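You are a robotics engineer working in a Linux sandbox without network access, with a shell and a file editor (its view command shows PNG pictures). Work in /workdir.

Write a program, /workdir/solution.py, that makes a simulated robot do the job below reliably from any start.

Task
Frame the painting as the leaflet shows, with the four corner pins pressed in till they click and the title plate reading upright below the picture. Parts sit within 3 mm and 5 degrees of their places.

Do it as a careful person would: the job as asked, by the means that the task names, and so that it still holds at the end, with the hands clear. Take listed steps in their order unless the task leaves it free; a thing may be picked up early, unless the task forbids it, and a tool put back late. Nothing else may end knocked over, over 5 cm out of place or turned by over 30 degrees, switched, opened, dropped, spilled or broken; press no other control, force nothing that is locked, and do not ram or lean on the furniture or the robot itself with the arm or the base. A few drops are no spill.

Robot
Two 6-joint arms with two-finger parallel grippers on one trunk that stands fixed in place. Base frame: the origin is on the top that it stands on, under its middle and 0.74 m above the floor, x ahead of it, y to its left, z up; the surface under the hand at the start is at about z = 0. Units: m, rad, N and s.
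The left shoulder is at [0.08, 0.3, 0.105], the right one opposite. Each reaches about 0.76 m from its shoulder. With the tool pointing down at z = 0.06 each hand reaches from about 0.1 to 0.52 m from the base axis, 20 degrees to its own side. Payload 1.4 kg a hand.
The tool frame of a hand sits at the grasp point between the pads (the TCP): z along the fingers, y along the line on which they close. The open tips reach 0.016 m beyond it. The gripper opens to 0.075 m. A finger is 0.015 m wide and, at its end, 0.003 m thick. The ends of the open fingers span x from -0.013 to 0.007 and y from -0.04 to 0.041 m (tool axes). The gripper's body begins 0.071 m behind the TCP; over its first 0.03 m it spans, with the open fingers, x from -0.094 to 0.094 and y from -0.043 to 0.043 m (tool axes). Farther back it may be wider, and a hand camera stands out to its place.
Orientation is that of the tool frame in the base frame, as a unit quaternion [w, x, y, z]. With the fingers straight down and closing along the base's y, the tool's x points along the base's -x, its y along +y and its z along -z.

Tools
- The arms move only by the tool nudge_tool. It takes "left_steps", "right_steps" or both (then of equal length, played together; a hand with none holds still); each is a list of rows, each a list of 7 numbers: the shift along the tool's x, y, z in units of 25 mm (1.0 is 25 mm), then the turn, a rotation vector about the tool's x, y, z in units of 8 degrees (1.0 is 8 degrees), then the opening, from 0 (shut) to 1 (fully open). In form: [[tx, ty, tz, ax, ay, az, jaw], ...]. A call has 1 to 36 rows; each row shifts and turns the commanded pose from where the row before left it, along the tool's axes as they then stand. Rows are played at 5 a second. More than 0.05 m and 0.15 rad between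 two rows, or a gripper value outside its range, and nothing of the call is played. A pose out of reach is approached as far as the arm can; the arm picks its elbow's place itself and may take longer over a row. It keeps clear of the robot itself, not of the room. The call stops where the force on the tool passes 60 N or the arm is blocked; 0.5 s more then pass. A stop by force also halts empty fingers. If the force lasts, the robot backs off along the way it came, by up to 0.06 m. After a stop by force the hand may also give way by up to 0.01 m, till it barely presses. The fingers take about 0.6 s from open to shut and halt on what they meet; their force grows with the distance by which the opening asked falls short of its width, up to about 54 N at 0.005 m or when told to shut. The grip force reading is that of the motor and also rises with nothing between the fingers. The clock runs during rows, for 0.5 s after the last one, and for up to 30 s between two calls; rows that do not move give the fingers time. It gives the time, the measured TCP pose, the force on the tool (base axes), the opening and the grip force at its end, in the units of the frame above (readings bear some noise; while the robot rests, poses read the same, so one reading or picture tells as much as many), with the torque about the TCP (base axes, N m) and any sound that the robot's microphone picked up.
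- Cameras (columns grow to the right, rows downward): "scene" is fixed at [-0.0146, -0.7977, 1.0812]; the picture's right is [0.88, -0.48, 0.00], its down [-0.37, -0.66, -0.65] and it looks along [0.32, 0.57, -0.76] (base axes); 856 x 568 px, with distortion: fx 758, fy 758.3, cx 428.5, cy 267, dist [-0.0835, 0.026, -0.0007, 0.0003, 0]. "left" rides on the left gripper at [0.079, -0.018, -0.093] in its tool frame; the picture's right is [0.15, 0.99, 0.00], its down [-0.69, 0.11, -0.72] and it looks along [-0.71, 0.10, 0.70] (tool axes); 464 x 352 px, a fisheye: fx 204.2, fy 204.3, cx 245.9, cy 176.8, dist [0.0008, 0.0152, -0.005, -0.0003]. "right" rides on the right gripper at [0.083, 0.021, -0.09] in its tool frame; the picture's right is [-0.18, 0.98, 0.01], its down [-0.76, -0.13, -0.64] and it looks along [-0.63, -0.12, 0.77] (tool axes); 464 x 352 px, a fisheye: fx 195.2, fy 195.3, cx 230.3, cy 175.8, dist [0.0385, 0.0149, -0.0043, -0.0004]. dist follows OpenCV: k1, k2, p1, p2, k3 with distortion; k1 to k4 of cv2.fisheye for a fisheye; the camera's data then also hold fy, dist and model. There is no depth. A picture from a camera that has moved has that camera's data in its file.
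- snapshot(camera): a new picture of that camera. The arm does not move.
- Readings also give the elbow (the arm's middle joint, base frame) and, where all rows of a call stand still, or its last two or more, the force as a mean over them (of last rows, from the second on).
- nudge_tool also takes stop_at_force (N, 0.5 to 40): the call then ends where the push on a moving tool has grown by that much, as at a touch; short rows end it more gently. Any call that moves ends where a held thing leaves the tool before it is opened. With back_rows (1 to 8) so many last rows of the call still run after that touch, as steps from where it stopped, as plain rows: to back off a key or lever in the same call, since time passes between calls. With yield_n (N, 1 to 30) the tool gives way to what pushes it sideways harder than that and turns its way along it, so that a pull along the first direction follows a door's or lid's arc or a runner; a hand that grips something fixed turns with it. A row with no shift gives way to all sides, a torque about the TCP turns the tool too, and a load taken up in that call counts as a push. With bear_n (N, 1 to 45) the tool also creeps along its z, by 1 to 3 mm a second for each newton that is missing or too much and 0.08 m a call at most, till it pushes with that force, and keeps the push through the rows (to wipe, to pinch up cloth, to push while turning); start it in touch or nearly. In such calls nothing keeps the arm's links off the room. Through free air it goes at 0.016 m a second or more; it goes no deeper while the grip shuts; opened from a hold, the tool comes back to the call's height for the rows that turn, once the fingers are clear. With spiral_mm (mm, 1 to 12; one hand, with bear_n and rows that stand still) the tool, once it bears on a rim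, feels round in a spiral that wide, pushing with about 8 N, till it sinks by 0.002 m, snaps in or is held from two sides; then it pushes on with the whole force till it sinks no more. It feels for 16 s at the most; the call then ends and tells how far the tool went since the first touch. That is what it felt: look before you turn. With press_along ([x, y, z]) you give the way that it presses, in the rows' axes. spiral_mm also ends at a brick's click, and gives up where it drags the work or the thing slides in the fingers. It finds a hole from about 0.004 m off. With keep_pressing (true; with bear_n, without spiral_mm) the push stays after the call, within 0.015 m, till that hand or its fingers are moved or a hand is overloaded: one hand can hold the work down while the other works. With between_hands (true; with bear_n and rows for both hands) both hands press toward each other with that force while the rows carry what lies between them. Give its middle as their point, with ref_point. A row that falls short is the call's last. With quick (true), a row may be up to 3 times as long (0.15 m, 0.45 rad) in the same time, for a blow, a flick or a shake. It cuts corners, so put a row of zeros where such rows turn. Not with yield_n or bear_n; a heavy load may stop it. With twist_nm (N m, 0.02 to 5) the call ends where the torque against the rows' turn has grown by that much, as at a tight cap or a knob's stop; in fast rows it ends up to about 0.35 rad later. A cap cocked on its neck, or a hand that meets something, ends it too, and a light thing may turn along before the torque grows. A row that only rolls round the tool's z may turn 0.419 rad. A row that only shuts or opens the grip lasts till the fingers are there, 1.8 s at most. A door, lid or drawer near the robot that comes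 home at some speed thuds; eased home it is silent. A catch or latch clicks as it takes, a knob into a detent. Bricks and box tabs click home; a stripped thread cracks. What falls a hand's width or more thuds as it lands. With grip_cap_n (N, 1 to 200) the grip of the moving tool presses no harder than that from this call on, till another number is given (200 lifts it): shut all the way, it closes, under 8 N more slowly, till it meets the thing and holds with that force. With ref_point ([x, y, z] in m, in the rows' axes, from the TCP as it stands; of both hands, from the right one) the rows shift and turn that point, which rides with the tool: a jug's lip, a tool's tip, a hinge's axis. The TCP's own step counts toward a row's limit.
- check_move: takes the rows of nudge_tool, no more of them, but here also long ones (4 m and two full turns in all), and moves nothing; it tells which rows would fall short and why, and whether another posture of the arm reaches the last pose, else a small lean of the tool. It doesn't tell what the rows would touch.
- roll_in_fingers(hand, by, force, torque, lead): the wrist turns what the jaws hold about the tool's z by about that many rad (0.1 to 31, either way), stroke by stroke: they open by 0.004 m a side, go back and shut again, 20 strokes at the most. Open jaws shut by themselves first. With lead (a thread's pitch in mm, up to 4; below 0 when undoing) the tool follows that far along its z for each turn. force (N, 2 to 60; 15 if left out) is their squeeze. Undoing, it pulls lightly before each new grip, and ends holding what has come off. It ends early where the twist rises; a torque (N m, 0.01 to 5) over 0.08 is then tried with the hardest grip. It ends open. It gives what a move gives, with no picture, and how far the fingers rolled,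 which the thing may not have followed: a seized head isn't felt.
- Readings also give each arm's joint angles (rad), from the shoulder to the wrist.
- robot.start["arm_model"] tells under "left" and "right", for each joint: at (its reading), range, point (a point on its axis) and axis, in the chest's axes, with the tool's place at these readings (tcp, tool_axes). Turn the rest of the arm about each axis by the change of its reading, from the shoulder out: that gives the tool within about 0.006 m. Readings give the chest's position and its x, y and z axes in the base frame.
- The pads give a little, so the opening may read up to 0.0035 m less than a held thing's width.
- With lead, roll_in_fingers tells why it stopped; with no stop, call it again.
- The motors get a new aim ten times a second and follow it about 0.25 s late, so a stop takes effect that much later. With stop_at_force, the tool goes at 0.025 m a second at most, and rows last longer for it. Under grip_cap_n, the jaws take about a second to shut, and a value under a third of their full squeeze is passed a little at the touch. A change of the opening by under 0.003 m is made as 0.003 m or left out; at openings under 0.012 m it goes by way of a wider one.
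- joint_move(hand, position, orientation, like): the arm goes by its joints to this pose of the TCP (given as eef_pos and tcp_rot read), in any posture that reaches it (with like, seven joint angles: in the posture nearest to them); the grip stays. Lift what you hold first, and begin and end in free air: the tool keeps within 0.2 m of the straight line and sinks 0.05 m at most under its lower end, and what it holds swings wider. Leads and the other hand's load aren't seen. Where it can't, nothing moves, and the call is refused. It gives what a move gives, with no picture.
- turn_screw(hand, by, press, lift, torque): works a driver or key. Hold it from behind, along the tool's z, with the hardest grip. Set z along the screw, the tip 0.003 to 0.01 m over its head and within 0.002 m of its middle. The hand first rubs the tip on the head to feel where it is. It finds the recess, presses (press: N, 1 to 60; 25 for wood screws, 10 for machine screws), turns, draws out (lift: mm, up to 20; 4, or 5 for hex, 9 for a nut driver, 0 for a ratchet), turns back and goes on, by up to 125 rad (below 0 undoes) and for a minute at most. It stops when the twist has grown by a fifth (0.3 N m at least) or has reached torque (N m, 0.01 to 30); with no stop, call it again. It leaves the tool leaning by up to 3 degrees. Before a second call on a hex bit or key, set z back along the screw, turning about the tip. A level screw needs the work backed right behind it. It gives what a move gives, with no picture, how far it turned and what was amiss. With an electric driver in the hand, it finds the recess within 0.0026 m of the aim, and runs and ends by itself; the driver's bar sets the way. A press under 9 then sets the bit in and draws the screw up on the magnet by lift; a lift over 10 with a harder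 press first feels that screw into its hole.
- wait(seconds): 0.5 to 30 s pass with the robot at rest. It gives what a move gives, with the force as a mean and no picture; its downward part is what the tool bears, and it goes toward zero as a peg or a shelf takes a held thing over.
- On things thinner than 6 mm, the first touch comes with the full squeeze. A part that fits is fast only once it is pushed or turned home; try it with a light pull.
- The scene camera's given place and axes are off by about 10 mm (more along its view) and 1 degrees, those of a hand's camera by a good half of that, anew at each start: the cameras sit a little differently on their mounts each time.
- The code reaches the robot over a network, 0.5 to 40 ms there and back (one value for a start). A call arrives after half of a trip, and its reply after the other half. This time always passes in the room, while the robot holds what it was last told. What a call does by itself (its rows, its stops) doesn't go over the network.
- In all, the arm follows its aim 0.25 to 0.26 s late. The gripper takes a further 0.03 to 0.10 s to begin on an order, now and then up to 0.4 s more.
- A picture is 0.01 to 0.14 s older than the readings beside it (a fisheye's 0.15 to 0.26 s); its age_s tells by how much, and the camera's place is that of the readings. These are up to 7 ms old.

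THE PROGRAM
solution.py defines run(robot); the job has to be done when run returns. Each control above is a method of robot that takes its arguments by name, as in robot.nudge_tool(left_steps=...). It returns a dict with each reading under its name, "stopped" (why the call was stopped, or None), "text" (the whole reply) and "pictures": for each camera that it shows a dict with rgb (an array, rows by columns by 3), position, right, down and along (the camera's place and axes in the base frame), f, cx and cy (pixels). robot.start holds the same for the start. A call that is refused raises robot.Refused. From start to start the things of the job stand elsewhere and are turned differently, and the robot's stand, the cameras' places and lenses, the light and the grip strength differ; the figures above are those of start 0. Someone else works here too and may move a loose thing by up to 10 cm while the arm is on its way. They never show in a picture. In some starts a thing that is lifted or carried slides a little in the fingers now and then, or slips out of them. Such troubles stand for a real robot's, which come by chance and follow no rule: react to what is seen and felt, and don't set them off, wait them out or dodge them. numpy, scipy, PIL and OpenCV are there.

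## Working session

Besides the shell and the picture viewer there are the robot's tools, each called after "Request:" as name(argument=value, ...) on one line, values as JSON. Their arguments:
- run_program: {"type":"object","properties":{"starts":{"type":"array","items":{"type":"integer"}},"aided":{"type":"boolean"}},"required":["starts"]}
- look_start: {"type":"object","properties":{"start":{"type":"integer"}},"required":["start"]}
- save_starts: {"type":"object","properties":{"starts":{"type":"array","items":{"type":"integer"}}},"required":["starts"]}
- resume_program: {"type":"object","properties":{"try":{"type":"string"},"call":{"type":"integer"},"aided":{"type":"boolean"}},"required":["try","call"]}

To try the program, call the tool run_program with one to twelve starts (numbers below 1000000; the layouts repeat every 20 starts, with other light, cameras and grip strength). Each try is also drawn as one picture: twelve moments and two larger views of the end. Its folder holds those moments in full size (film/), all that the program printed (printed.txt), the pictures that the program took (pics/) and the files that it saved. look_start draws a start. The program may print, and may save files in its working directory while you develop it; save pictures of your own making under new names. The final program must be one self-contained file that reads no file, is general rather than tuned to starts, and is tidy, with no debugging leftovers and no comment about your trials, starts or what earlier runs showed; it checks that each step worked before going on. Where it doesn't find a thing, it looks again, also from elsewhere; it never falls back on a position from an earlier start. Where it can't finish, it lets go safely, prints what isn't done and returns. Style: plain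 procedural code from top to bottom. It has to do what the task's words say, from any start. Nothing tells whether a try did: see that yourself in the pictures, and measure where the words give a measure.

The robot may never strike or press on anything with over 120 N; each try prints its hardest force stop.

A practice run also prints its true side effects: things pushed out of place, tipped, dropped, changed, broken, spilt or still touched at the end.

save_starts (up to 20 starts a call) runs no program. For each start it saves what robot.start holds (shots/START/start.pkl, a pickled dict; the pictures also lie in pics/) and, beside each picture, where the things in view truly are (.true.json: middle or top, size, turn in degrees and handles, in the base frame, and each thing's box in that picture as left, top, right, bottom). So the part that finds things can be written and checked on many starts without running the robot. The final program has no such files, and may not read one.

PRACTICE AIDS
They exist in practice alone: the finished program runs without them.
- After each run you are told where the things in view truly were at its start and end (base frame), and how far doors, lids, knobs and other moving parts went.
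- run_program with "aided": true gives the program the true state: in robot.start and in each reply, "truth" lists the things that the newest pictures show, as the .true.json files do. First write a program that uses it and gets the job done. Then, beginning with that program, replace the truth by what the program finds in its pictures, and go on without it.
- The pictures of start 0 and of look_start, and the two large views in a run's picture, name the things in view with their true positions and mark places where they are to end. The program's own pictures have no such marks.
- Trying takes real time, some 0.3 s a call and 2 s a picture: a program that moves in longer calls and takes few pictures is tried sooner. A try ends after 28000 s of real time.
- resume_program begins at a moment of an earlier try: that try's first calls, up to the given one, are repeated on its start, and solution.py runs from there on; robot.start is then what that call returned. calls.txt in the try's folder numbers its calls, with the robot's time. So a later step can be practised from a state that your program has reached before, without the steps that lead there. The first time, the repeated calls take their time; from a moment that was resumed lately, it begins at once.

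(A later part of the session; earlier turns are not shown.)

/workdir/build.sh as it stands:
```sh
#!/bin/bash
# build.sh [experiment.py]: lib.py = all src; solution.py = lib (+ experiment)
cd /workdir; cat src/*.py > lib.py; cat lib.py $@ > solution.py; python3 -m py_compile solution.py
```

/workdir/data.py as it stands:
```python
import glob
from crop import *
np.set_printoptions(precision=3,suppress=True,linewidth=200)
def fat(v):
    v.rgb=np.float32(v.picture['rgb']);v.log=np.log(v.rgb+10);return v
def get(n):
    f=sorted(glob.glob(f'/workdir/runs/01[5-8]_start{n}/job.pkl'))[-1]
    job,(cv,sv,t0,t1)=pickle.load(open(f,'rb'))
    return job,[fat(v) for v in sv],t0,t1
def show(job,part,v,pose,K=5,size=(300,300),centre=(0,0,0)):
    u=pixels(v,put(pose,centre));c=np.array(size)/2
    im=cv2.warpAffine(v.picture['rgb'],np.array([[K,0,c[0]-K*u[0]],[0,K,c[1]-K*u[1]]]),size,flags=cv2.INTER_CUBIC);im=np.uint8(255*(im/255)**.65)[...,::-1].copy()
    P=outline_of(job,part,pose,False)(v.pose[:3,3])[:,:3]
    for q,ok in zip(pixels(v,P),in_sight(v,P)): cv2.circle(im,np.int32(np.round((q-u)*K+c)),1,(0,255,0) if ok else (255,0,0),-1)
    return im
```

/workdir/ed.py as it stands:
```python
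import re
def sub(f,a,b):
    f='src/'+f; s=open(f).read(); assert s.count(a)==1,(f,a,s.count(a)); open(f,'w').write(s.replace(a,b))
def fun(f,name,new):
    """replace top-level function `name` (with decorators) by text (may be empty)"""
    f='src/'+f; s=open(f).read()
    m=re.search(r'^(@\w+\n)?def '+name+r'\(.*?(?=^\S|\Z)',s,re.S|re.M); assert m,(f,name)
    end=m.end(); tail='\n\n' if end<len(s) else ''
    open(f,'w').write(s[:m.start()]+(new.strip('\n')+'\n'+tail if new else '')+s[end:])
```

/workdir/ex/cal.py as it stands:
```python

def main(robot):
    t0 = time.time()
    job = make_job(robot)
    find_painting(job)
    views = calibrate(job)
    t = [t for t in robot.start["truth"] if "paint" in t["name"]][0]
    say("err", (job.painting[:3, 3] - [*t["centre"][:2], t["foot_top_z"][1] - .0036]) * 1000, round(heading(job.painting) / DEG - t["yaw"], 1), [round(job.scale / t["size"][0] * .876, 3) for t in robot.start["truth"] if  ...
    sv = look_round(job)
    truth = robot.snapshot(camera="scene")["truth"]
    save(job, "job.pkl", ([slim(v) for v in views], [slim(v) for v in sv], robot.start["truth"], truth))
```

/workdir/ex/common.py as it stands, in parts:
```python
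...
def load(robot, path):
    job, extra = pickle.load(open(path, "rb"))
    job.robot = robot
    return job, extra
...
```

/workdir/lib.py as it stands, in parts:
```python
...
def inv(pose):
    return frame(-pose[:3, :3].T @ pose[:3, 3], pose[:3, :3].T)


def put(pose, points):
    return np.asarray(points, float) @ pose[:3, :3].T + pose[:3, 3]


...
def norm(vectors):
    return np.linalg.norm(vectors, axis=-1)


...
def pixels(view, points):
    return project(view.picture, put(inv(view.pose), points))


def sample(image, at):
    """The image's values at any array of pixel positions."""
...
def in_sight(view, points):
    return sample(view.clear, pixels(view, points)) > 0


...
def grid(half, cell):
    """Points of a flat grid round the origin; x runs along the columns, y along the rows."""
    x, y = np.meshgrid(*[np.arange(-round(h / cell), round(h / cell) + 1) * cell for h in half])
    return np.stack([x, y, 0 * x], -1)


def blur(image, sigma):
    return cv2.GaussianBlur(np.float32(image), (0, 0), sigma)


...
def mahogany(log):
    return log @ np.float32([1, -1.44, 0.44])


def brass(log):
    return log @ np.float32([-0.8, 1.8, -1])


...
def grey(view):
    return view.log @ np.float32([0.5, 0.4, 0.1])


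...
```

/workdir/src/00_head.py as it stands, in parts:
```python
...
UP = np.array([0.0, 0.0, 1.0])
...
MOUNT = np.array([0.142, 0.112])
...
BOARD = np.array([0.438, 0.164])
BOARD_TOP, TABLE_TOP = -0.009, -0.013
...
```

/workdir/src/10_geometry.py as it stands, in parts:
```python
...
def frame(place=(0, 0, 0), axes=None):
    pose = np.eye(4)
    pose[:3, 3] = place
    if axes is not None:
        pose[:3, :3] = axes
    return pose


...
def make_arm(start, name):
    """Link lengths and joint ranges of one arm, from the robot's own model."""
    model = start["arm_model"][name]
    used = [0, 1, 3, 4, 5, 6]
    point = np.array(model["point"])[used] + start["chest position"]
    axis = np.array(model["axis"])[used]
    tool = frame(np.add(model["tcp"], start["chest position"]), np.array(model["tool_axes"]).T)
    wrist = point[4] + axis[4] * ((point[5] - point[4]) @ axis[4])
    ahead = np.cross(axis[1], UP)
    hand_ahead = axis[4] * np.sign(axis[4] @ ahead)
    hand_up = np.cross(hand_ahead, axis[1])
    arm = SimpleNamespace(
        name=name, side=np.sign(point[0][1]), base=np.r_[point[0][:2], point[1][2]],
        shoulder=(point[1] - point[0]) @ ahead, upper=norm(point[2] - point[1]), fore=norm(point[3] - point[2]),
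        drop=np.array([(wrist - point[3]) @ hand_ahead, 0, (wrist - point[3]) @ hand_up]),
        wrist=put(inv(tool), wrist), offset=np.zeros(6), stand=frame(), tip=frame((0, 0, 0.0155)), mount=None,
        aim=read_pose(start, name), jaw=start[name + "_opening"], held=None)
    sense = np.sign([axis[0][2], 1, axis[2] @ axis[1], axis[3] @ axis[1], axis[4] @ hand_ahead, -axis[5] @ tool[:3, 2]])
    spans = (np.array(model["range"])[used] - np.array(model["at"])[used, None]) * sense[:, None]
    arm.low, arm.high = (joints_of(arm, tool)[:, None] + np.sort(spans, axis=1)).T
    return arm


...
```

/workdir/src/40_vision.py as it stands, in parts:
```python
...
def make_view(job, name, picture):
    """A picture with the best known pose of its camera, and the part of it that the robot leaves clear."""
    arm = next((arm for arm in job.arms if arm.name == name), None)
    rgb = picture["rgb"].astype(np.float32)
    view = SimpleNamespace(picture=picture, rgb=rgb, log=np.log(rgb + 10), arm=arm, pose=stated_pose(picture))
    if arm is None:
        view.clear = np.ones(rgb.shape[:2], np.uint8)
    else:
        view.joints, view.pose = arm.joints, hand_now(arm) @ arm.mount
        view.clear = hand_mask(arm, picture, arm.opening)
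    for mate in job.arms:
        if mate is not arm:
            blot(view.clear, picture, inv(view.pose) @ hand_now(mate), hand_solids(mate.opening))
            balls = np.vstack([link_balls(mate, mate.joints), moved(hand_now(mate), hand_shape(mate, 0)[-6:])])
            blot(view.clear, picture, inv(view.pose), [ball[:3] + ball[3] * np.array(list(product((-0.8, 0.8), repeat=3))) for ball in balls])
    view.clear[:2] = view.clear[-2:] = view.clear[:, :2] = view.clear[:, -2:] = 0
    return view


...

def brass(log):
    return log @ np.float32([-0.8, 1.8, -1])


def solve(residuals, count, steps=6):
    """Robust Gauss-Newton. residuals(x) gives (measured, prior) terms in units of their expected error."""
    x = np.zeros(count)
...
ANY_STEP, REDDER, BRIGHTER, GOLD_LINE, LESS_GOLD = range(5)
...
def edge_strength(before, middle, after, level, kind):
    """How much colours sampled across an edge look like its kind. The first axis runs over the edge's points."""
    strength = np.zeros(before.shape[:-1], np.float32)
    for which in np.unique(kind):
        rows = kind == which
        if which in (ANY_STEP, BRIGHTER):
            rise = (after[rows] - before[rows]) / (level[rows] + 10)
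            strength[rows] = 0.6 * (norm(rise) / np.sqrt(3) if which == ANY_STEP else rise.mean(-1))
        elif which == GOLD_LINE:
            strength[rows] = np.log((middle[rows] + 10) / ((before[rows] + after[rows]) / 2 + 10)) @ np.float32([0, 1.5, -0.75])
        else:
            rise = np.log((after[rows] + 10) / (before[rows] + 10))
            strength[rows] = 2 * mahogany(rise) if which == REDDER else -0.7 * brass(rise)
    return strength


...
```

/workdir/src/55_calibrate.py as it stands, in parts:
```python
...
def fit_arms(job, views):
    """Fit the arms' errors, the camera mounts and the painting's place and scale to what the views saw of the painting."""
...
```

```bash
cd /workdir && cat src/50_painting.py src/55_calibrate.py src/58_parts.py src/60_survey.py
```

```text
# ---------------------------------------------------------------- the painting as a landmark

TEXEL = 0.0005


def canvas_outline(scale, kind):
    """The raised canvas against its mount and, for an exact fit, the mount's four holes."""
    def outline_for(eye):
        rows = []
        for a, b in zip(SIGNS, SIGNS[1:] + SIGNS[:1]):
            out = np.r_[np.add(a, b) / 2, 0]
            a, b = np.r_[a * CANVAS, 0] * scale, np.r_[b * CANVAS, 0] * scale
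            top = UP * CANVAS_TOP * scale * ((eye - a) @ out < 0)
            rows.append(edge(a + top, b + top, out, kind))
        if kind == ANY_STEP:
            rows += [rim(np.r_[sign * CORNER, 0] * scale, HOLE_RADIUS * scale, count=24) for sign in SIGNS]
        return np.vstack(rows)
    return outline_for


def spot_painting(view, guess, scale, span, turns):
    """Search round a guess for sky over grass inside a brown border. Returns the pose and the likeness."""
    cell = 0.004
    x, y, _ = np.moveaxis(grid(MOUNT * scale + 0.012, cell) / scale, -1, 0)
    pattern = np.zeros(x.shape + (2,), np.float32) + np.float32([0.12, 0.3])
    pattern[(abs(x) < MOUNT[0]) & (abs(y) < MOUNT[1])] = (0.3, 0.3)
    inside = (abs(x) < CANVAS[0]) & (abs(y) < CANVAS[1])
    pattern[inside] = (-0.1, -0.12)
    pattern[inside & (y < -0.018)] = (-0.15, 0.7)
    weights = np.float32([1, 0.4])
    places, best = grid(MOUNT * scale + 0.012 + span, cell), (-1.0, guess)
    for angle in turns:
        plane = guess @ turn(z=angle)
        seen = sample(hues(blur(view.log, 1)), pixels(view, put(plane, places)))
        _, score, _, (column, row) = cv2.minMaxLoc(cv2.matchTemplate(seen * weights, pattern * weights, cv2.TM_CCOEFF_NORMED))
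        if score > best[0]:
            best = score, plane @ frame(places[row + x.shape[0] // 2, column + x.shape[1] // 2])
    return best[1], best[0]


def painting_by_edges(job, view, guess):
    """The painting's pose as one view has it, or None."""
    leeway = np.r_[[0.02] * 3, [4 * DEG] * 3]
    pose, _ = fit([view], guess, canvas_outline(job.scale, REDDER), leeway, (14, 9, 5, 3))
    pose, share = fit([view], pose, canvas_outline(job.scale, ANY_STEP), leeway, (2, 1.5))
    return pose if share > 0.6 else None


def find_painting(job):
    """Find the painting roughly with the scene camera, or failing that with the hands' cameras."""
    for name in ("scene", "left", "right", "scene"):
        view = look(job, name)
        pose, likeness = spot_painting(view, flat(0.38, 0, 0.01, -np.pi / 2), job.scale, np.array([0.45, 0.2]), np.arange(-30, 31, 3) * DEG)
        pose = painting_by_edges(job, view, pose) if likeness > 0.35 else None
        if pose is not None:
            middle = put(frame((0, 0, 0.01)), on_plane(view, pixels(view, pose[:3, 3]), frame((0, 0, 0.01))))
            job.painting = flat(*middle, heading(pose))
            return
        for arm in job.arms:
            park(job, arm)
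    raise Trouble("the painting was not found")


def detail(grey):
    """Fine structure with shading and exposure taken out, as bytes."""
    band = blur(grey, 0.7) - blur(grey, 4)
    return np.uint8(np.clip(128 + 45 * band / np.sqrt(blur(band * band, 6) + 0.02 ** 2), 0, 255))


def grey(view):
    return view.log @ np.float32([0.5, 0.4, 0.1])


def learn_canvas(job, views):
    """Merge views whose poses are known into a picture of the canvas, and pick spots on it to track."""
    places = grid(CANVAS, TEXEL) + UP * CANVAS_TOP
    points = put(job.painting, places * job.scale)
    total, weights = 0.0, 1e-12
    for view in views:
        at = pixels(view, points)
        clear = sample(blur(cv2.erode(view.clear, np.ones((25, 25)), borderValue=0), 4), at)
        weight = clear * ((view.pose[2, 3] - points[..., 2]) / norm(points - view.pose[:3, 3]) ** 2) ** 4
        total, weights = total + weight * sample(grey(view), at), weights + weight
    job.canvas = np.float32(total / weights)
    inner = np.uint8((np.abs(places[..., :2]) < CANVAS - 0.007).all(-1))
    spots = cv2.goodFeaturesToTrack(blur(job.canvas, 1), 450, 0.002, 9, mask=inner, blockSize=11)[:, 0].astype(int)
    job.spots = places[spots[:, 1], spots[:, 0]]


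def follow_spots(job, view, levels):
    """Find the canvas's spots in a view, starting from where its pose puts them. Returns points and pixels."""
    height, width = view.clear.shape
    coarse = np.stack(np.meshgrid(np.arange(0.5, width, 2), np.arange(0.5, height, 2)), -1)
    place = on_plane(view, coarse, job.painting @ frame(UP * CANVAS_TOP * job.scale))[..., :2] / job.scale
    texel = cv2.resize(np.float32((place + CANVAS) / TEXEL), (2 * width, 2 * height))
    drawn = cv2.resize(cv2.remap(job.canvas, texel, None, cv2.INTER_LINEAR, borderMode=cv2.BORDER_REPLICATE), (width, height), interpolation=cv2.INTER_AREA)
    shown = view.clear * np.uint8((np.abs(cv2.resize(place, (width, height))) < CANVAS - 0.002).all(-1))
    pair = [detail(np.where(shown, image, blur(image * shown, 5) / (blur(shown, 5) + 1e-6))) for image in (drawn, grey(view))]
    points = put(job.painting, job.spots * job.scale)
    points = points[sample(cv2.erode(shown, np.ones((7, 7))), pixels(view, points)) > 0]
    if len(points) == 0:
        return points, np.zeros((0, 2))
    found, status, error = cv2.calcOpticalFlowPyrLK(*pair, np.float32(pixels(view, points))[:, None], None, winSize=(11, 11), maxLevel=levels)
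    good = (status.ravel() > 0) & (error.ravel() < 20)
    return points[good], found[good, 0]


def anchor(job, view):
    """Correct a view's pose by the canvas in it. Tells whether enough of the canvas was seen."""
    first = view.pose
    pivot = frame() if view.arm is None else inv(view.arm.mount)
    for levels in (2, 0):
        points, found = follow_spots(job, view, levels)

        def residuals(change):
            camera = nudged(first @ pivot, change) @ inv(pivot)
            return (project(view.picture, put(inv(camera), points)) - found).ravel() / 0.3, change / np.r_[[0.0015] * 3, [0.3 * DEG] * 3]

        change, _ = solve(residuals, 6)
        view.agree = (norm(residuals(change)[0].reshape(-1, 2)) < 1.5).sum()
        if view.agree < 25:
            view.pose = first
            return False
        view.pose = nudged(first @ pivot, change) @ inv(pivot)
    return True


# ---------------------------------------------------------------- getting to know the arms

def study_postures(job, arm, picture, count):
    """Postures, as unlike each other as may be, from which the hand's camera sees most of the canvas."""
    rng = np.random.default_rng(0)
    border = put(job.painting, canvas_outline(job.scale, REDDER)(UP)[:, :3])
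    blank = SimpleNamespace(picture=picture, clear=cv2.erode(hand_mask(arm, picture, FULL_OPENING), np.ones((21, 21)), borderValue=0))
    options = []
    for _ in range(2500):
        place = job.painting[:3, 3] + rng.uniform([-0.15, -0.35, 0.08], [0.1, 0.35, 0.17])
        bearing = math.atan2(*(place - arm.base)[1::-1])
        lean, side, roll = rng.uniform([-0.15, -0.5, -1.6], [0.6, 0.5, 1.6])
        hand = flat(*place, bearing) @ turn(y=-lean) @ turn(x=side) @ turn(z=roll) @ DOWN
        joints = joints_for(arm, hand)
        if slack(arm, joints) > 0.08:
            blank.pose = hand @ arm.mount
            options.append((in_sight(blank, border).mean() - 1.5 * norm(blank.pose[:3, 3] - job.painting[:3, 3]), joints))
    options.sort(key=lambda option: -option[0])
    options = np.array([joints for _, joints in options[:70] if elbow_room(job, arm, joints, FULL_OPENING) > 0.04])
    chosen = [options[0]]
    while len(chosen) < count:
        chosen.append(options[cdist(options * [2, 2, 1, 2, 2, 1], np.multiply(chosen, [2, 2, 1, 2, 2, 1])).min(1).argmax()])
    return sorted(chosen, key=lambda joints: joints[5])


def stand_of(arm, errors):
    """How an arm stands, given its joint offsets and a small shift and tilt. It reads about true at its rest pose."""
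    rest = joints_of(arm, frame((0.4, 0.3 * arm.side, 0.13)) @ DOWN)
    shift = (tool_of(arm, rest) - tool_of(arm, rest + errors[:6]))[:3, 3] + errors[6:9]
    return frame(arm.base + shift, rot([*errors[9:11], 0])) @ frame(-arm.base)


def fit_arms(job, views):
    """Fit the arms' errors, the camera mounts and the painting's place and scale to what the views saw of the painting."""
    seen = [inv(job.painting) @ view.pose for view in views]
    leeway = np.r_[np.array([0.5, 0.5, 0.7, 3, 2, 3]) * DEG, [0.002] * 3, [0.3 * DEG] * 2, [0.005] * 3, [0.6 * DEG] * 3]

    def unpack(x):
        return flat(*(job.painting[:3, 3] + x[:3]), heading(job.painting) + x[3]), job.scale + x[4], dict(left=x[5:22], right=x[22:])

    def camera(painting, scale, local):
        return painting @ frame(local[:3, 3] * scale / job.scale, local[:3, :3])

    def residuals(x):
        painting, scale, own = unpack(x)
        stands = {arm.name: stand_of(arm, own[arm.name]) for arm in job.arms}
        misses = []
        for view, local in zip(views, seen):
            arm, errors = view.arm, own[view.arm.name]
            reckoned = nudged(stands[arm.name] @ tool_of(arm, view.joints + errors[:6]) @ arm.stated_mount, errors[11:])
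            off = inv(reckoned) @ camera(painting, scale, local)
            misses.append(np.r_[off[:3, 3] / 0.001, rotvec(off) / (0.25 * DEG)])
        return np.concatenate(misses), np.r_[(painting[2, 3] - 0.012) / 0.01, (scale - 0.97) / 0.03, x[5:] / np.tile(leeway, 2)]

    x, _ = solve(residuals, 39, 6)
    job.misfit = residuals(x)[0].reshape(-1, 6)
    painting, scale, own = unpack(x)
    for view, local in zip(views, seen):
        view.pose = camera(painting, scale, local)
    job.painting, job.scale = painting, scale
    for arm in job.arms:
        arm.offset, arm.stand = own[arm.name][:6], stand_of(arm, own[arm.name])
        arm.mount = inv(arm.tip) @ nudged(arm.stated_mount, own[arm.name][11:])


def calibrate(job):
    """Look at the painting from many postures to learn where the hands and their cameras truly are."""
    views = []
    for arm in job.arms:
        park(job, other(job, arm))
        for joints in study_postures(job, arm, arm.lens, 10):
            travel(job, arm, joints, FULL_OPENING)
            view = look(job, arm.name)
            guess, _ = spot_painting(view, job.painting, job.scale, 0.06, np.arange(-10, 11, 2) * DEG)
            pose = painting_by_edges(job, view, guess)
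            if pose is not None:
                view.pose = job.painting @ inv(pose) @ view.pose
                views.append(view)
                fit_arms(job, views)
        own = [view for view in views if view.arm is arm]
        if len(own) < 4:
            raise Trouble(f"the {arm.name} camera could not make out the painting")
    for _ in range(2):
        learn_canvas(job, views)
        for view in views:
            anchor(job, view)
    learn_canvas(job, views)
    fit_arms(job, views)
    return views


def make_job(robot):
    job = SimpleNamespace(robot=robot, arms=[make_arm(robot.start, name) for name in ("left", "right")], parts=[],
                          painting=flat(0.38, 0, 0.01, -np.pi / 2), scale=0.97, dice=np.random.default_rng(0))
    take_readings(job, robot.start)
    for arm in job.arms:
        arm.lens = robot.start["pictures"][arm.name]
        arm.stated_mount = inv(arm.aim) @ stated_pose(arm.lens)
        arm.mount = inv(arm.tip) @ arm.stated_mount
    return job




# ---------------------------------------------------------------- the parts
# A rail's frame lies in the middle of its underside, a pin's under its head, the plate's under its block; z is up
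# once the part is in place, and x runs along rails and plate.

def make_part(name, kind):
    part = SimpleNamespace(name=name, kind=kind, pose=None, grip=None, done=False)
    if kind == "pin":
        boxes = [((-0.0085, -0.0085, 0), (0.0085, 0.0085, HEAD[-1][1])), ((-0.003, -0.003, SHAFT[-1][1]), (0.003, 0.003, 0))]
        part.solids = [turned(HEAD), turned(SHAFT)]
    elif kind == "plate":
        boxes = [(PLATE * [-1, -1, 0], PLATE), ((-PEG_PLACE - 0.002, -0.002, PEG[-1][1]), (PEG_PLACE + 0.002, 0.002, -0.005))]
        part.solids = [np.array(list(product(*zip(*boxes[0]))))] + [turned(PEG) + (x, 0, 0) for x in (-PEG_PLACE, PEG_PLACE)]
    else:
        part.span = CORNER[int(kind == "short")]
        end, lap = part.span + OVERHANG, RAIL_HEIGHT / 2 * (kind == "short")
        stretches = [(-end, -part.span - NOTCH_HALF), (NOTCH_HALF - part.span, part.span - NOTCH_HALF), (part.span + NOTCH_HALF, end)]
        boxes = [((a, -RAIL_HALF, 0), (b, RAIL_HALF, RAIL_HEIGHT)) for a, b in stretches]
        boxes.append(((-end, -RAIL_HALF, lap), (end, RAIL_HALF, lap + RAIL_HEIGHT / 2)))
    part.boxes = np.array(boxes)
    return part


def turned(profile):
    """Points of a round body given by radii and heights."""
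    return np.vstack([rim(UP * height, radius, count=24)[:, :3] for radius, height in profile])


@lru_cache
def rail_edges(kind):
    """A rail's edges as an outline, with the normals of the two faces that meet at each point."""
    span, side = CORNER[int(kind == "short")], np.array([0, RAIL_HALF, 0])
    half = [(span + OVERHANG, 0), (span + OVERHANG, 1), (span + NOTCH_HALF, 1), (span + NOTCH_HALF, 0.5),
            (span - NOTCH_HALF, 0.5), (span - NOTCH_HALF, 1)]
    corners = half + [(-x, z) for x, z in half[::-1]]
    if kind == "short":
        corners = [(x, 1 - z) for x, z in corners[::-1]]
    corners = np.array([(x, 0, z * RAIL_HEIGHT) for x, z in corners])
    normals = unit(np.cross(corners - np.roll(corners, -1, 0), side))
    pieces = []
    for a, b, normal, last in zip(corners, np.roll(corners, -1, 0), normals, np.roll(normals, 1, 0)):
        pieces += [(edge(a + k * side, b + k * side, UP, ANY_STEP, 0.008), normal, unit(k * side)) for k in (-1, 1)]
        pieces.append((edge(a - side, a + side, UP, ANY_STEP, 0.004), last, normal))
    for k in (-1, 1):
        inlay = edge((0.022 - span, k * INLAY, RAIL_HEIGHT), (span - 0.022, k * INLAY, RAIL_HEIGHT), unit(side), GOLD_LINE, 0.007)
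        pieces += [(inlay, UP, UP), (rim((k * span, 0, RAIL_HEIGHT / (1 + (kind != "short"))), HOLE_RADIUS), UP, UP)]
        if kind == "drilled":
            pieces.append((rim((k * PEG_PLACE, 0, RAIL_HEIGHT), PEG_HOLE, count=12), UP, UP))
    return np.vstack([np.c_[rows, np.tile(np.r_[a, b], (len(rows), 1))] for rows, a, b in pieces])


def hidden(eye, points, boxes):
    """Which points have one of the boxes between them and the eye."""
    way = eye - points + 1e-9
    a, b = (boxes[:, None, 0] + 3e-4 - points) / way, (boxes[:, None, 1] - 3e-4 - points) / way
    return (np.maximum(a, b).min(-1).clip(max=1) > np.minimum(a, b).max(-1).clip(min=0)).any(0)


def rail_outline(part, eye, by_colour):
    rows = rail_edges(part.kind).copy()
    first, second = (((eye - rows[:, :3]) * rows[:, k:k + 3]).sum(1) > 0 for k in (10, 13))
    rows[first & ~second, 6:9] = -rows[first & ~second, 13:16]
    rows[second & ~first, 6:9] = -rows[second & ~first, 10:13]
    crease = first & second & (rows[:, 9] == ANY_STEP)
    rows[crease, 6:9] = rows[crease, 10:13] - rows[crease, 13:16]
    if by_colour:
        rows[first != second, 9] = REDDER
    return rows[(first | second) & ~hidden(eye, rows[:, :3], part.boxes), :10]


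def silhouette(solids, eye, kind):
    """The outer edge of a group of convex bodies."""
    ahead = unit(-eye)
    right = unit(np.cross(ahead, [0.31, 0.53, 0.79]))
    axes = np.c_[right, np.cross(ahead, right)]

    def flatten(points):
        return np.float32((points - eye) @ axes / ((points - eye) @ ahead)[:, None] * norm(eye) * 1000)

    hulls = [solid[cv2.convexHull(flatten(solid), returnPoints=False).ravel()] for solid in solids]
    rows = []
    for hull in hulls:
        steps = np.roll(hull, -1, 0) - hull
        starts = np.r_[0, np.cumsum(norm(steps @ axes))]
        marks = np.arange(0.0007, starts[-1], 0.0015)
        which = np.searchsorted(starts, marks) - 1
        points = hull[which] + steps[which] * ((marks - starts[which]) / np.diff(starts)[which])[:, None]
        outer = [all(cv2.pointPolygonTest(flatten(o), point.tolist(), True) < -0.7 for o in hulls if o is not hull)
                 for point in flatten(points)]
        rows.append(np.c_[points, unit(steps[which]), unit(np.cross(steps[which], ahead)), np.full(len(points), kind)][outer])
    return np.vstack(rows)


def outline_of(job, part, local, by_colour):
    """A part's outline for any eye, in a frame where the part has the given pose."""
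    def outline_for(eye):
        eye = put(inv(local), eye) / job.scale
        if part.kind in ("pin", "plate"):
            rows = silhouette(part.solids, eye, LESS_GOLD if by_colour else ANY_STEP)
        else:
            rows = rail_outline(part, eye, by_colour)
        return np.c_[put(local, rows[:, :3] * job.scale), rows[:, 3:6] @ local[:3, :3].T, rows[:, 6:9] @ local[:3, :3].T, rows[:, 9]]
    return outline_for


def length_axis(part, pose):
    return pose[:3, 2 if part.kind == "pin" else 0]


def level_frame(part, pose):
    """A level frame at the part, with x along its length."""
    along = length_axis(part, pose)
    return flat(*pose[:3, 3], math.atan2(along[1], along[0]))


def locate(job, part, views, guess, pivot, leeway, rounds=5):
    """Find a part near a guess. leeway gives the doubt along and about the pivot's axes, in mm and degrees.

    Returns the pose and a score from 0 (nothing like it) to 1.
    """
    leeway = np.multiply(leeway, [0.001] * 3 + [DEG] * 3)
    local = inv(pivot) @ guess
    rough, exact = (outline_of(job, part, local, by_colour) for by_colour in (True, False))
    start, _ = search(job.dice, views, pivot, rough, leeway, rounds)
    start, _ = fit(views, start, rough, leeway, (2,), pivot)
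    start, _ = fit(views, start, exact, leeway, (1.5, 1.5), pivot)
    return start @ local, search(job.dice, views, start, rough, leeway * 1e-3, 1)[1]


# ---------------------------------------------------------------- finding the parts

def look_round(job):
    """Views from above that cover all that the arms can reach."""
    views = []
    for arm in job.arms[::-1]:
        park(job, other(job, arm))
        for x, y in ((0.17, -0.14), (0.2, 0.08), (0.38, 0.1), (0.38, -0.12)):
            patch = np.vstack([np.zeros(3), grid((0.14, 0.14), 0.07).reshape(-1, 3)]) + (-arm.side * x, y, 0.0)
            views.append(go_and_look(job, arm, put(job.painting, patch), 0.26, height=0.09))
    return [view for view in views if view is not None]
```

```bash
cd /workdir && ./build.sh ex/common.py ex/cal.py && cat crop.py t18.py && python3 -c "
from data import *
job,sv,t0,t1=get(2)
for t in t1: print(t)
print(job.painting, job.scale)"
```

```text
import pickle,sys
from lib import *
from vw import grid as G
def straight(v,t,half,n=300,gamma=.7):
    e=v.pose[:3,3];z=unit(np.array(t)-e);x=unit(np.cross(z,UP));F=frame(t,np.c_[x,np.cross(z,x),z])
    at=np.float32(pixels(v,put(F,grid((half,half),2*half/n))))
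    im=cv2.remap(v.picture['rgb'],at,None,cv2.INTER_CUBIC)
    return np.uint8(255*(im/255.)**gamma)[...,::-1].copy()
if __name__=='__main__':
    job,views=pickle.load(open(sys.argv[1]+'/job.pkl','rb'))
    idx=eval(sys.argv[2]);G([straight(views[i],views[i].target,float(sys.argv[3]),int(sys.argv[4])) for i in idx],int(sys.argv[5]),'v/a.png',1)
from data import *
import time
job,views=pickle.load(open('runs/012_start2/job.pkl','rb'));[fat(v) for v in views];job.dice=np.random.default_rng(0)
s=job.scale;zb=job.painting[2,3]-.009*s;ims=[]
for i,k,p in [(9,'drilled',flat(.4235,.276,zb,174*DEG)),(6,'drilled',flat(.4235,.276,zb,174*DEG)),(5,'short',flat(.2345,-.174,zb,-9*DEG))]:
    part=make_part(k,k);t=time.time();q,sc=locate(job,part,[views[i]],p,p,(5,5,1.5,1,1,2),8);print(k,sc,time.time()-t,(inv(p)@q)[:3,3]*1e3)
    ims.append(show(job,part,views[i],q,3,(400,300),(part.span*s,0,.01)))
part=make_part('pin','pin')
for c in ((.2375,-.348),(.2225,-.387)):
    R=[];t=time.time()
    for a in range(0,360,45):
        p=flat(*c,zb+.008,a*DEG)@turn(y=np.pi/2)@frame((0,0,.006));R.append(locate(job,part,[views[0]],p,level_frame(part,p),(4,4,1.5,.1,6,20)))
    q,sc=max(R,key=lambda r:r[1]);print([round(r[1],2) for r in R],time.time()-t,q[:3,2],q[2,3]-zb);ims.append(show(job,part,views[0],q,5,(400,300),(0,0,-.006)))
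part=make_part('plate','plate');p=flat(.3185,.34,zb+.009*s,-10*DEG)
q,sc=locate(job,part,[views[6]],p,p,(4,4,1.5,3,3,5));print(sc,rotvec(inv(p)@q)/DEG);ims.append(show(job,part,views[6],q,3,(400,300)))
G(ims,3,'v/a.png',1)
{'name': 'drilled frame rail', 'centre': [0.421, 0.276, 0.012], 'size': [0.298, 0.022, 0.017], 'yaw': 174.0, 'tilt': 0, 'foot_top_z': [0.003, 0.02]}
{'name': 'long frame rail', 'centre': [0.412, 0.228, 0.012], 'size': [0.298, 0.022, 0.017], 'yaw': 170.0, 'tilt': 0, 'foot_top_z': [0.003, 0.02]}
{'name': 'short frame rail', 'centre': [0.232, -0.174, 0.012], 'size': [0.242, 0.022, 0.017], 'yaw': -9.0, 'tilt': 0, 'foot_top_z': [0.003, 0.02]}
{'name': 'short frame rail', 'centre': [0.365, -0.277, 0.012], 'size': [0.242, 0.022, 0.017], 'yaw': 175.0, 'tilt': 0, 'foot_top_z': [0.003, 0.02]}
{'name': 'title plate', 'centre': [0.316, 0.34, 0.011], 'size': [0.065, 0.015, 0.016], 'yaw': -10.0, 'tilt': 0, 'foot_top_z': [0.003, 0.019]}
{'name': 'corner pin', 'centre': [0.22, -0.387, 0.011], 'size': [0.016, 0.016, 0.033], 'yaw': 140.0, 'tilt': 90, 'foot_top_z': [0.003, 0.019]}
{'name': 'corner pin', 'centre': [0.42, -0.403, 0.011], 'size': [0.016, 0.016, 0.033], 'yaw': -23.0, 'tilt': 90, 'foot_top_z': [0.003, 0.019]}
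{'name': 'corner pin', 'centre': [0.445, -0.323, 0.011], 'size': [0.016, 0.016, 0.033], 'yaw': 137.0, 'tilt': 90, 'foot_top_z': [0.003, 0.019]}
{'name': 'corner pin', 'centre': [0.235, -0.348, 0.011], 'size': [0.016, 0.016, 0.033], 'yaw': 42.0, 'tilt': 90, 'foot_top_z': [0.003, 0.019]}
{'name': 'framing board', 'centre': [0.392, -0.001, 0.015], 'size': [0.815, 0.306, 0.031], 'yaw': -96.0, 'tilt': 0, 'foot_top_z': [0.0, 0.031]}
[[-0.111  0.994  0.     0.395]
 [-0.994 -0.111 -0.    -0.002]
 [-0.     0.     1.     0.013]
 [ 0.     0.     0.     1.   ]] 0.9264149555379511
```

Request:
run_program(starts=[2,6], aided=true)

```text
start 2: the program ran to its end; ended at 115 s after 61 calls; force stops 0; side effects: none; picture: runs/019_start2/film.png
truly, at the start (base frame, m): drilled frame rail middle [0.421, 0.276, 0.012], turned 174.0 degrees; long frame rail middle [0.412, 0.228, 0.012], turned 170.0 degrees; short frame rail middle [0.232, -0.174, 0.012], turned -9.0 degrees; short frame rail middle [0.365, -0.277, 0.012], turned 175.0 degrees; title plate middle [0.316, 0.34, 0.011], turned -10.0 degrees; corner pin middle [0.22, -0.387, 0.011], turned 140.0 degrees; corner pin middle [0.42, -0.403, 0.011], turned -23.0 degrees; corner pin middle [0.445, -0.323, 0.011], turned 137.0 degrees; corner pin middle [0.235, -0.348, 0.011], turned 42.0 degrees; framing board middle [0.392, -0.001, 0.015], turned -96.0 degrees; mounted painting middle [0.392, -0.001, 0.009], turned -96.0 degrees; framing leaflet middle [0.66, -0.031, 0.122], turned -96.0 degrees
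truly, at the end (base frame, m): drilled frame rail middle [0.421, 0.276, 0.012], turned 174.0 degrees; long frame rail middle [0.412, 0.228, 0.012], turned 170.0 degrees; short frame rail middle [0.232, -0.174, 0.012], turned -9.0 degrees; short frame rail middle [0.365, -0.277, 0.012], turned 175.0 degrees; title plate middle [0.316, 0.34, 0.011], turned -10.0 degrees; corner pin middle [0.22, -0.387, 0.011], turned 140.0 degrees; corner pin middle [0.42, -0.403, 0.011], turned -23.0 degrees; corner pin middle [0.445, -0.323, 0.011], turned 137.0 degrees; corner pin middle [0.235, -0.348, 0.011], turned 42.0 degrees; framing board middle [0.392, -0.001, 0.015], turned -96.0 degrees

start 6: the program ran to its end; ended at 118 s after 61 calls; force stops 0; side effects: none; picture: runs/019_start6/film.png
truly, at the start (base frame, m): drilled frame rail middle [0.353, 0.298, 0.004], turned 5.0 degrees; long frame rail middle [0.376, 0.23, 0.004], turned -168.0 degrees; short frame rail middle [0.309, -0.257, 0.004], turned 1.0 degrees; short frame rail middle [0.276, -0.416, 0.004], turned -113.0 degrees; title plate middle [0.297, 0.347, 0.004], turned 167.0 degrees; corner pin middle [0.572, -0.485, 0.0], turned -83.0 degrees; corner pin middle [0.633, -0.388, 0.0], turned 170.0 degrees; corner pin middle [0.444, -0.306, 0.004], turned -18.0 degrees; corner pin middle [0.382, -0.318, 0.003], turned 18.0 degrees; mounted painting middle [0.394, -0.005, 0.002], turned -84.0 degrees; framing board middle [0.394, -0.005, 0.008], turned -84.0 degrees; framing leaflet middle [0.657, 0.023, 0.119], turned -84.0 degrees
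truly, at the end (base frame, m): drilled frame rail middle [0.353, 0.298, 0.004], turned 5.0 degrees; long frame rail middle [0.376, 0.23, 0.004], turned -168.0 degrees; short frame rail middle [0.309, -0.257, 0.004], turned 1.0 degrees; short frame rail middle [0.276, -0.416, 0.004], turned -113.0 degrees; title plate middle [0.297, 0.347, 0.004], turned 167.0 degrees; corner pin middle [0.572, -0.485, 0.0], turned -83.0 degrees; corner pin middle [0.633, -0.388, 0.0], turned 170.0 degrees; corner pin middle [0.444, -0.306, 0.004], turned -18.0 degrees; corner pin middle [0.382, -0.318, 0.003], turned 18.0 degrees; framing board middle [0.394, -0.005, 0.008], turned -84.0 degrees
```

```bash
cd /workdir && for R in $(ls -d runs/* | tail -2); do echo $R; cat $R/out.txt; tail -1 $R/calls.txt; done
```

```text
runs/019_start2
err [ 2.9616 -0.5168  1.8427] -0.3 [np.float64(0.995)] n 19 rms 0.73 358 60
61 114.5 s snapshot
runs/019_start6
err [ 2.2203 -0.3421  1.5058] -0.0 [np.float64(0.997)] n 19 rms 0.74 290 61
61 117.9 s snapshot
```

View /workdir/shots/2/pics/000_scene.png

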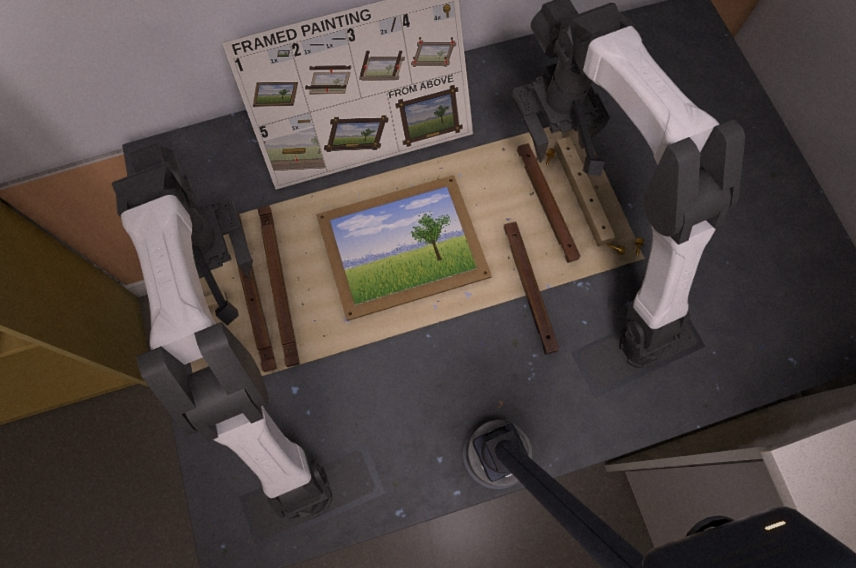

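```bash
cd /workdir
cat >> src/60_survey.py <<'E'


def colour_maps(job, views, places):
    """How much like mahogany and like brass the views show each place, with the board's own colour as zero."""
    points, board = put(job.painting, places), grid(BOARD * job.scale, 0.005).reshape(-1, 3)
    board = put(job.painting, board[(np.abs(board[:, :2]) > MOUNT + 0.01).any(1)] + UP * BOARD_TOP)
    total, weights = 0.0, 1e-3
    for view in views:
        cast = np.median(np.vstack([sample(v.log, pixels(v, board))[in_sight(v, board)] - 0 for v in views if v.arm is view.arm]) @ np.c_[mahogany(np.eye(3)), brass(np.eye(3))], axis=0)
        at = pixels(view, points)
        weight = sample(blur(cv2.erode(view.clear, np.ones((9, 9)), borderValue=0), 2), at) * ((view.pose[2, 3] - points[..., 2]) / norm(points - view.pose[:3, 3]) ** 2) ** 4
        log = sample(blur(view.log, 0.7), at)
        total, weights = total + weight[..., None] * (np.stack([mahogany(log), brass(log)], -1) - cast), weights + weight[..., None]
    return np.moveaxis(np.float32(total / weights), -1, 0)
E
./build.sh && cat > t20.py <<'E'
from data import *
import sys
ims=[]
for n in map(int,sys.argv[1:]):
    job,sv,t0,t1=get(n)
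    P=grid((.64,.38),.002);m,b=colour_maps(job,sv,P)
    im=np.uint8(np.clip(np.stack([0*m+60,b*500,m*1000],-1),0,255))[::-1].copy()
    for t in t0:
        c=put(inv(job.painting),t['centre']);cv2.circle(im,(int(320+c[0]/.002),int(190-c[1]/.002)),12,(255,255,255),1)
    cv2.putText(im,str(n),(5,20),0,.7,(255,255,255),2);ims.append(im)
G(ims,2,'v/a.png',1)
E
python3 t20.py 0 2 6 9 12 15
```

```text
(no output)
```

View /workdir/v/a.png

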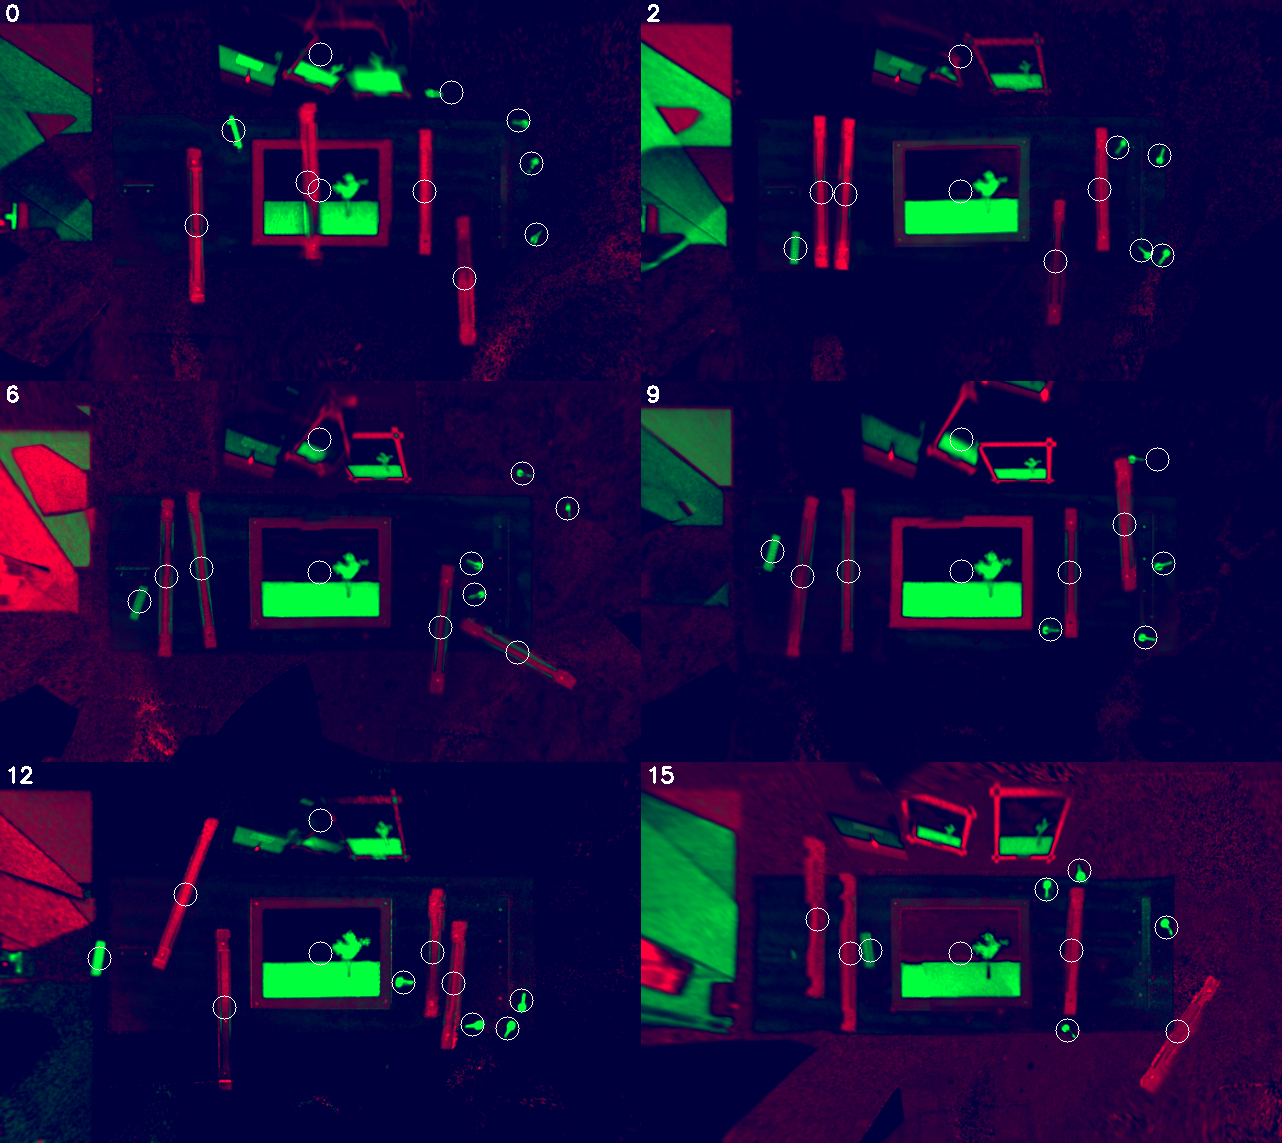

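```bash
cd /workdir && python3 - <<'E'
from ed import *
sub('10_geometry.py','jaw=start[name + "_opening"], held=None)','jaw=start[name + "_opening"], held=None, cast=np.ones(3))')
sub('40_vision.py','rgb = picture["rgb"].astype(np.float32)','rgb = np.float32(picture["rgb"] / (1 if arm is None else arm.cast))')
fun('40_vision.py','brass','''
def brass(log):
    """Yellowness that is neither that of red wood nor that of green grass."""
    red = log[..., 0] - log[..., 1]
    return log[..., 1] - log[..., 2] - 0.8 * red + 4 * np.minimum(red + 0.04, 0)
''')
sub('40_vision.py','''            rise = np.log((after[rows] + 10) / (before[rows] + 10))
            strength[rows] = 2 * mahogany(rise) if which == REDDER else -0.7 * brass(rise)''','''            a, b = np.log(before[rows] + 10), np.log(after[rows] + 10)
            strength[rows] = 2 * mahogany(b - a) if which == REDDER else 0.7 * (brass(a) - brass(b))''')
sub('55_calibrate.py','''def calibrate(job):''','''def balance_colours(job, views):
    """From now on, the hands' pictures show the board as grey."""
    board = grid(BOARD * job.scale, 0.005).reshape(-1, 3)
    board = put(job.painting, board[(np.abs(board[:, :2]) > MOUNT + 0.01).any(1)] + UP * BOARD_TOP)
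    for arm in job.arms:
        log = np.vstack([sample(view.log, pixels(view, board))[in_sight(view, board)] for view in views if view.arm is arm])
        arm.cast = np.exp(np.median(log - log.mean(1, keepdims=True), axis=0))


def calibrate(job):''')
sub('55_calibrate.py','''    fit_arms(job, views)
    return views''','''    fit_arms(job, views)
    balance_colours(job, views)
    return views''')
fun('60_survey.py','colour_maps','''
def colour_map(job, views, places):
    """The colours that the views show at places given in the painting's frame."""
    points = put(job.painting, places)
    total, weights = 0.0, 0.01
    for view in views:
        at = pixels(view, points)
        clear = sample(blur(cv2.erode(view.clear, np.ones((9, 9)), borderValue=0), 2), at)
        weight = (clear * ((view.pose[2, 3] - points[..., 2]) / norm(points - view.pose[:3, 3]) ** 2) ** 3)[..., None]
        total, weights = total + weight * sample(blur(view.log, 0.7), at), weights + weight
    return np.float32(total / weights)
''')
s=open('data.py').read()
s=s.replace("v.rgb=np.float32(v.picture['rgb']);","v.rgb=np.float32(v.picture['rgb']/getattr(v.arm,'cast',1));").replace("    return job,[fat(v) for v in sv],t0,t1","    balance_colours(job,[fat(v) for v in cv])\n    return job,[fat(v) for v in sv],t0,t1")
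open('data.py','w').write(s)
E
./build.sh && cat > t20.py <<'E'
from data import *
import sys
ims=[]
for n in map(int,sys.argv[1:]):
    job,sv,t0,t1=get(n)
    P=grid((.64,.38),.003);L=colour_map(job,sv,P);m,b=mahogany(L),brass(L)
    im=np.uint8(np.clip(np.stack([-b*150+40,b*600,m*1000],-1),0,255))[::-1].copy()
    for t in t0:
        c=put(inv(job.painting),t['centre']);cv2.circle(im,(int(213+c[0]/.003),int(127-c[1]/.003)),10,(255,255,255),1)
    cv2.putText(im,str(n),(5,20),0,.7,(255,255,255),2);ims.append(im)
G(ims,3,'v/a.png',1)
E
python3 t20.py 0 1 3 4 6 9 12 13 15 16 19 20
```

```text
(no output)
```

View /workdir/v/a.png

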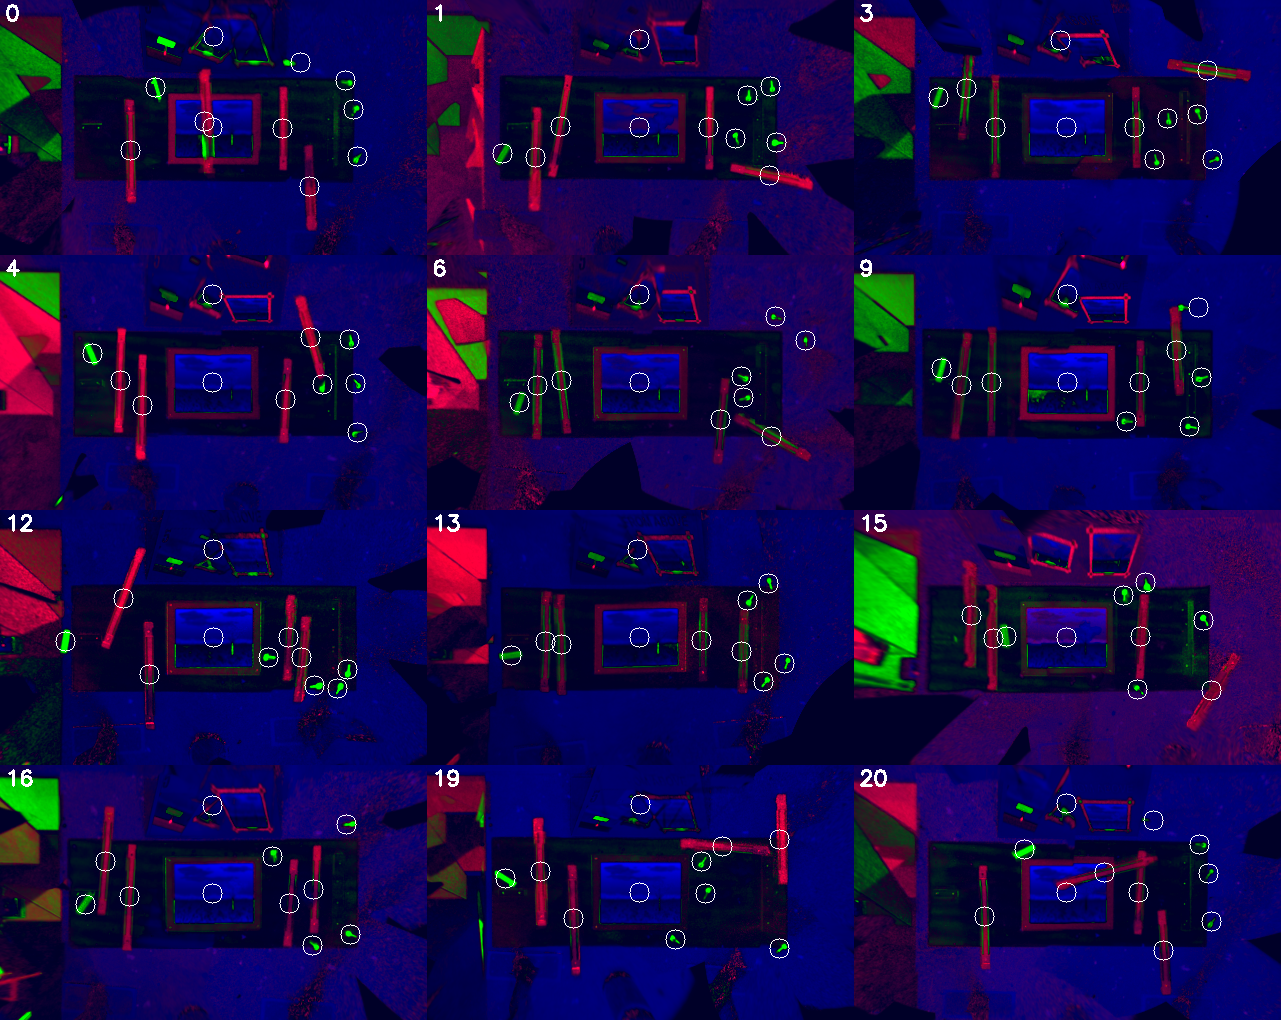

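```bash
cd /workdir && python3 - <<'E'
import json,glob,numpy as np
for n in (0,1,2,3,6,9,12,15,20,21,22):
    T=json.load(open(glob.glob(f'shots/{n}/pics/*scene.true.json')[0]));T=T if isinstance(T,list) else list(T.values())[0]
    b=[t for t in T if 'board' in t['name']][0];l=[t for t in T if 'leaflet' in t['name']]
    if l: l=l[0];print(n,round(b['size'][0]/.876,3),l['size'],l.get('tilt'),np.round(np.hypot(*(np.array(l['centre'])-b['centre'])[:2]),3),np.round(np.array(l['foot_top_z'])-b['foot_top_z'][0],3))
E
python3 - <<'E'
import sys;sys.path.insert(0,'/workdir')
import os;os.chdir('/workdir')
from data import *
job,views=pickle.load(open('runs/012_start2/job.pkl','rb'))
for i,v in enumerate(views): print(i,v.arm.name,np.round(v.target,3),v.pose[:3,3])
E
```

```text
0 right [ 0.23  -0.365  0.011] [ 0.232 -0.294  0.102]
1 right [ 0.35  -0.345  0.03 ] [ 0.289 -0.344  0.161]
2 right [ 0.35  -0.345  0.03 ] [ 0.349 -0.244  0.131]
3 right [ 0.35  -0.345  0.03 ] [ 0.349 -0.446  0.132]
4 right [ 0.33 -0.19  0.02] [ 0.269 -0.191  0.122]
5 right [ 0.33 -0.19  0.02] [ 0.329 -0.109  0.092]
6 left [0.316 0.34  0.011] [0.317 0.421 0.088]
7 left [0.43 0.35 0.02] [0.428 0.431 0.094]
8 left [0.43 0.35 0.02] [0.43  0.279 0.112]
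9 left [0.295 0.27  0.02 ] [0.296 0.341 0.091]
10 left [0.42 0.25 0.02] [0.417 0.321 0.179]
11 left [0.42 0.25 0.02] [0.42  0.179 0.179]Traceback (most recent call last):
  File "<stdin>", line 4, in <module>
TypeError: 'float' object is not iterable
```

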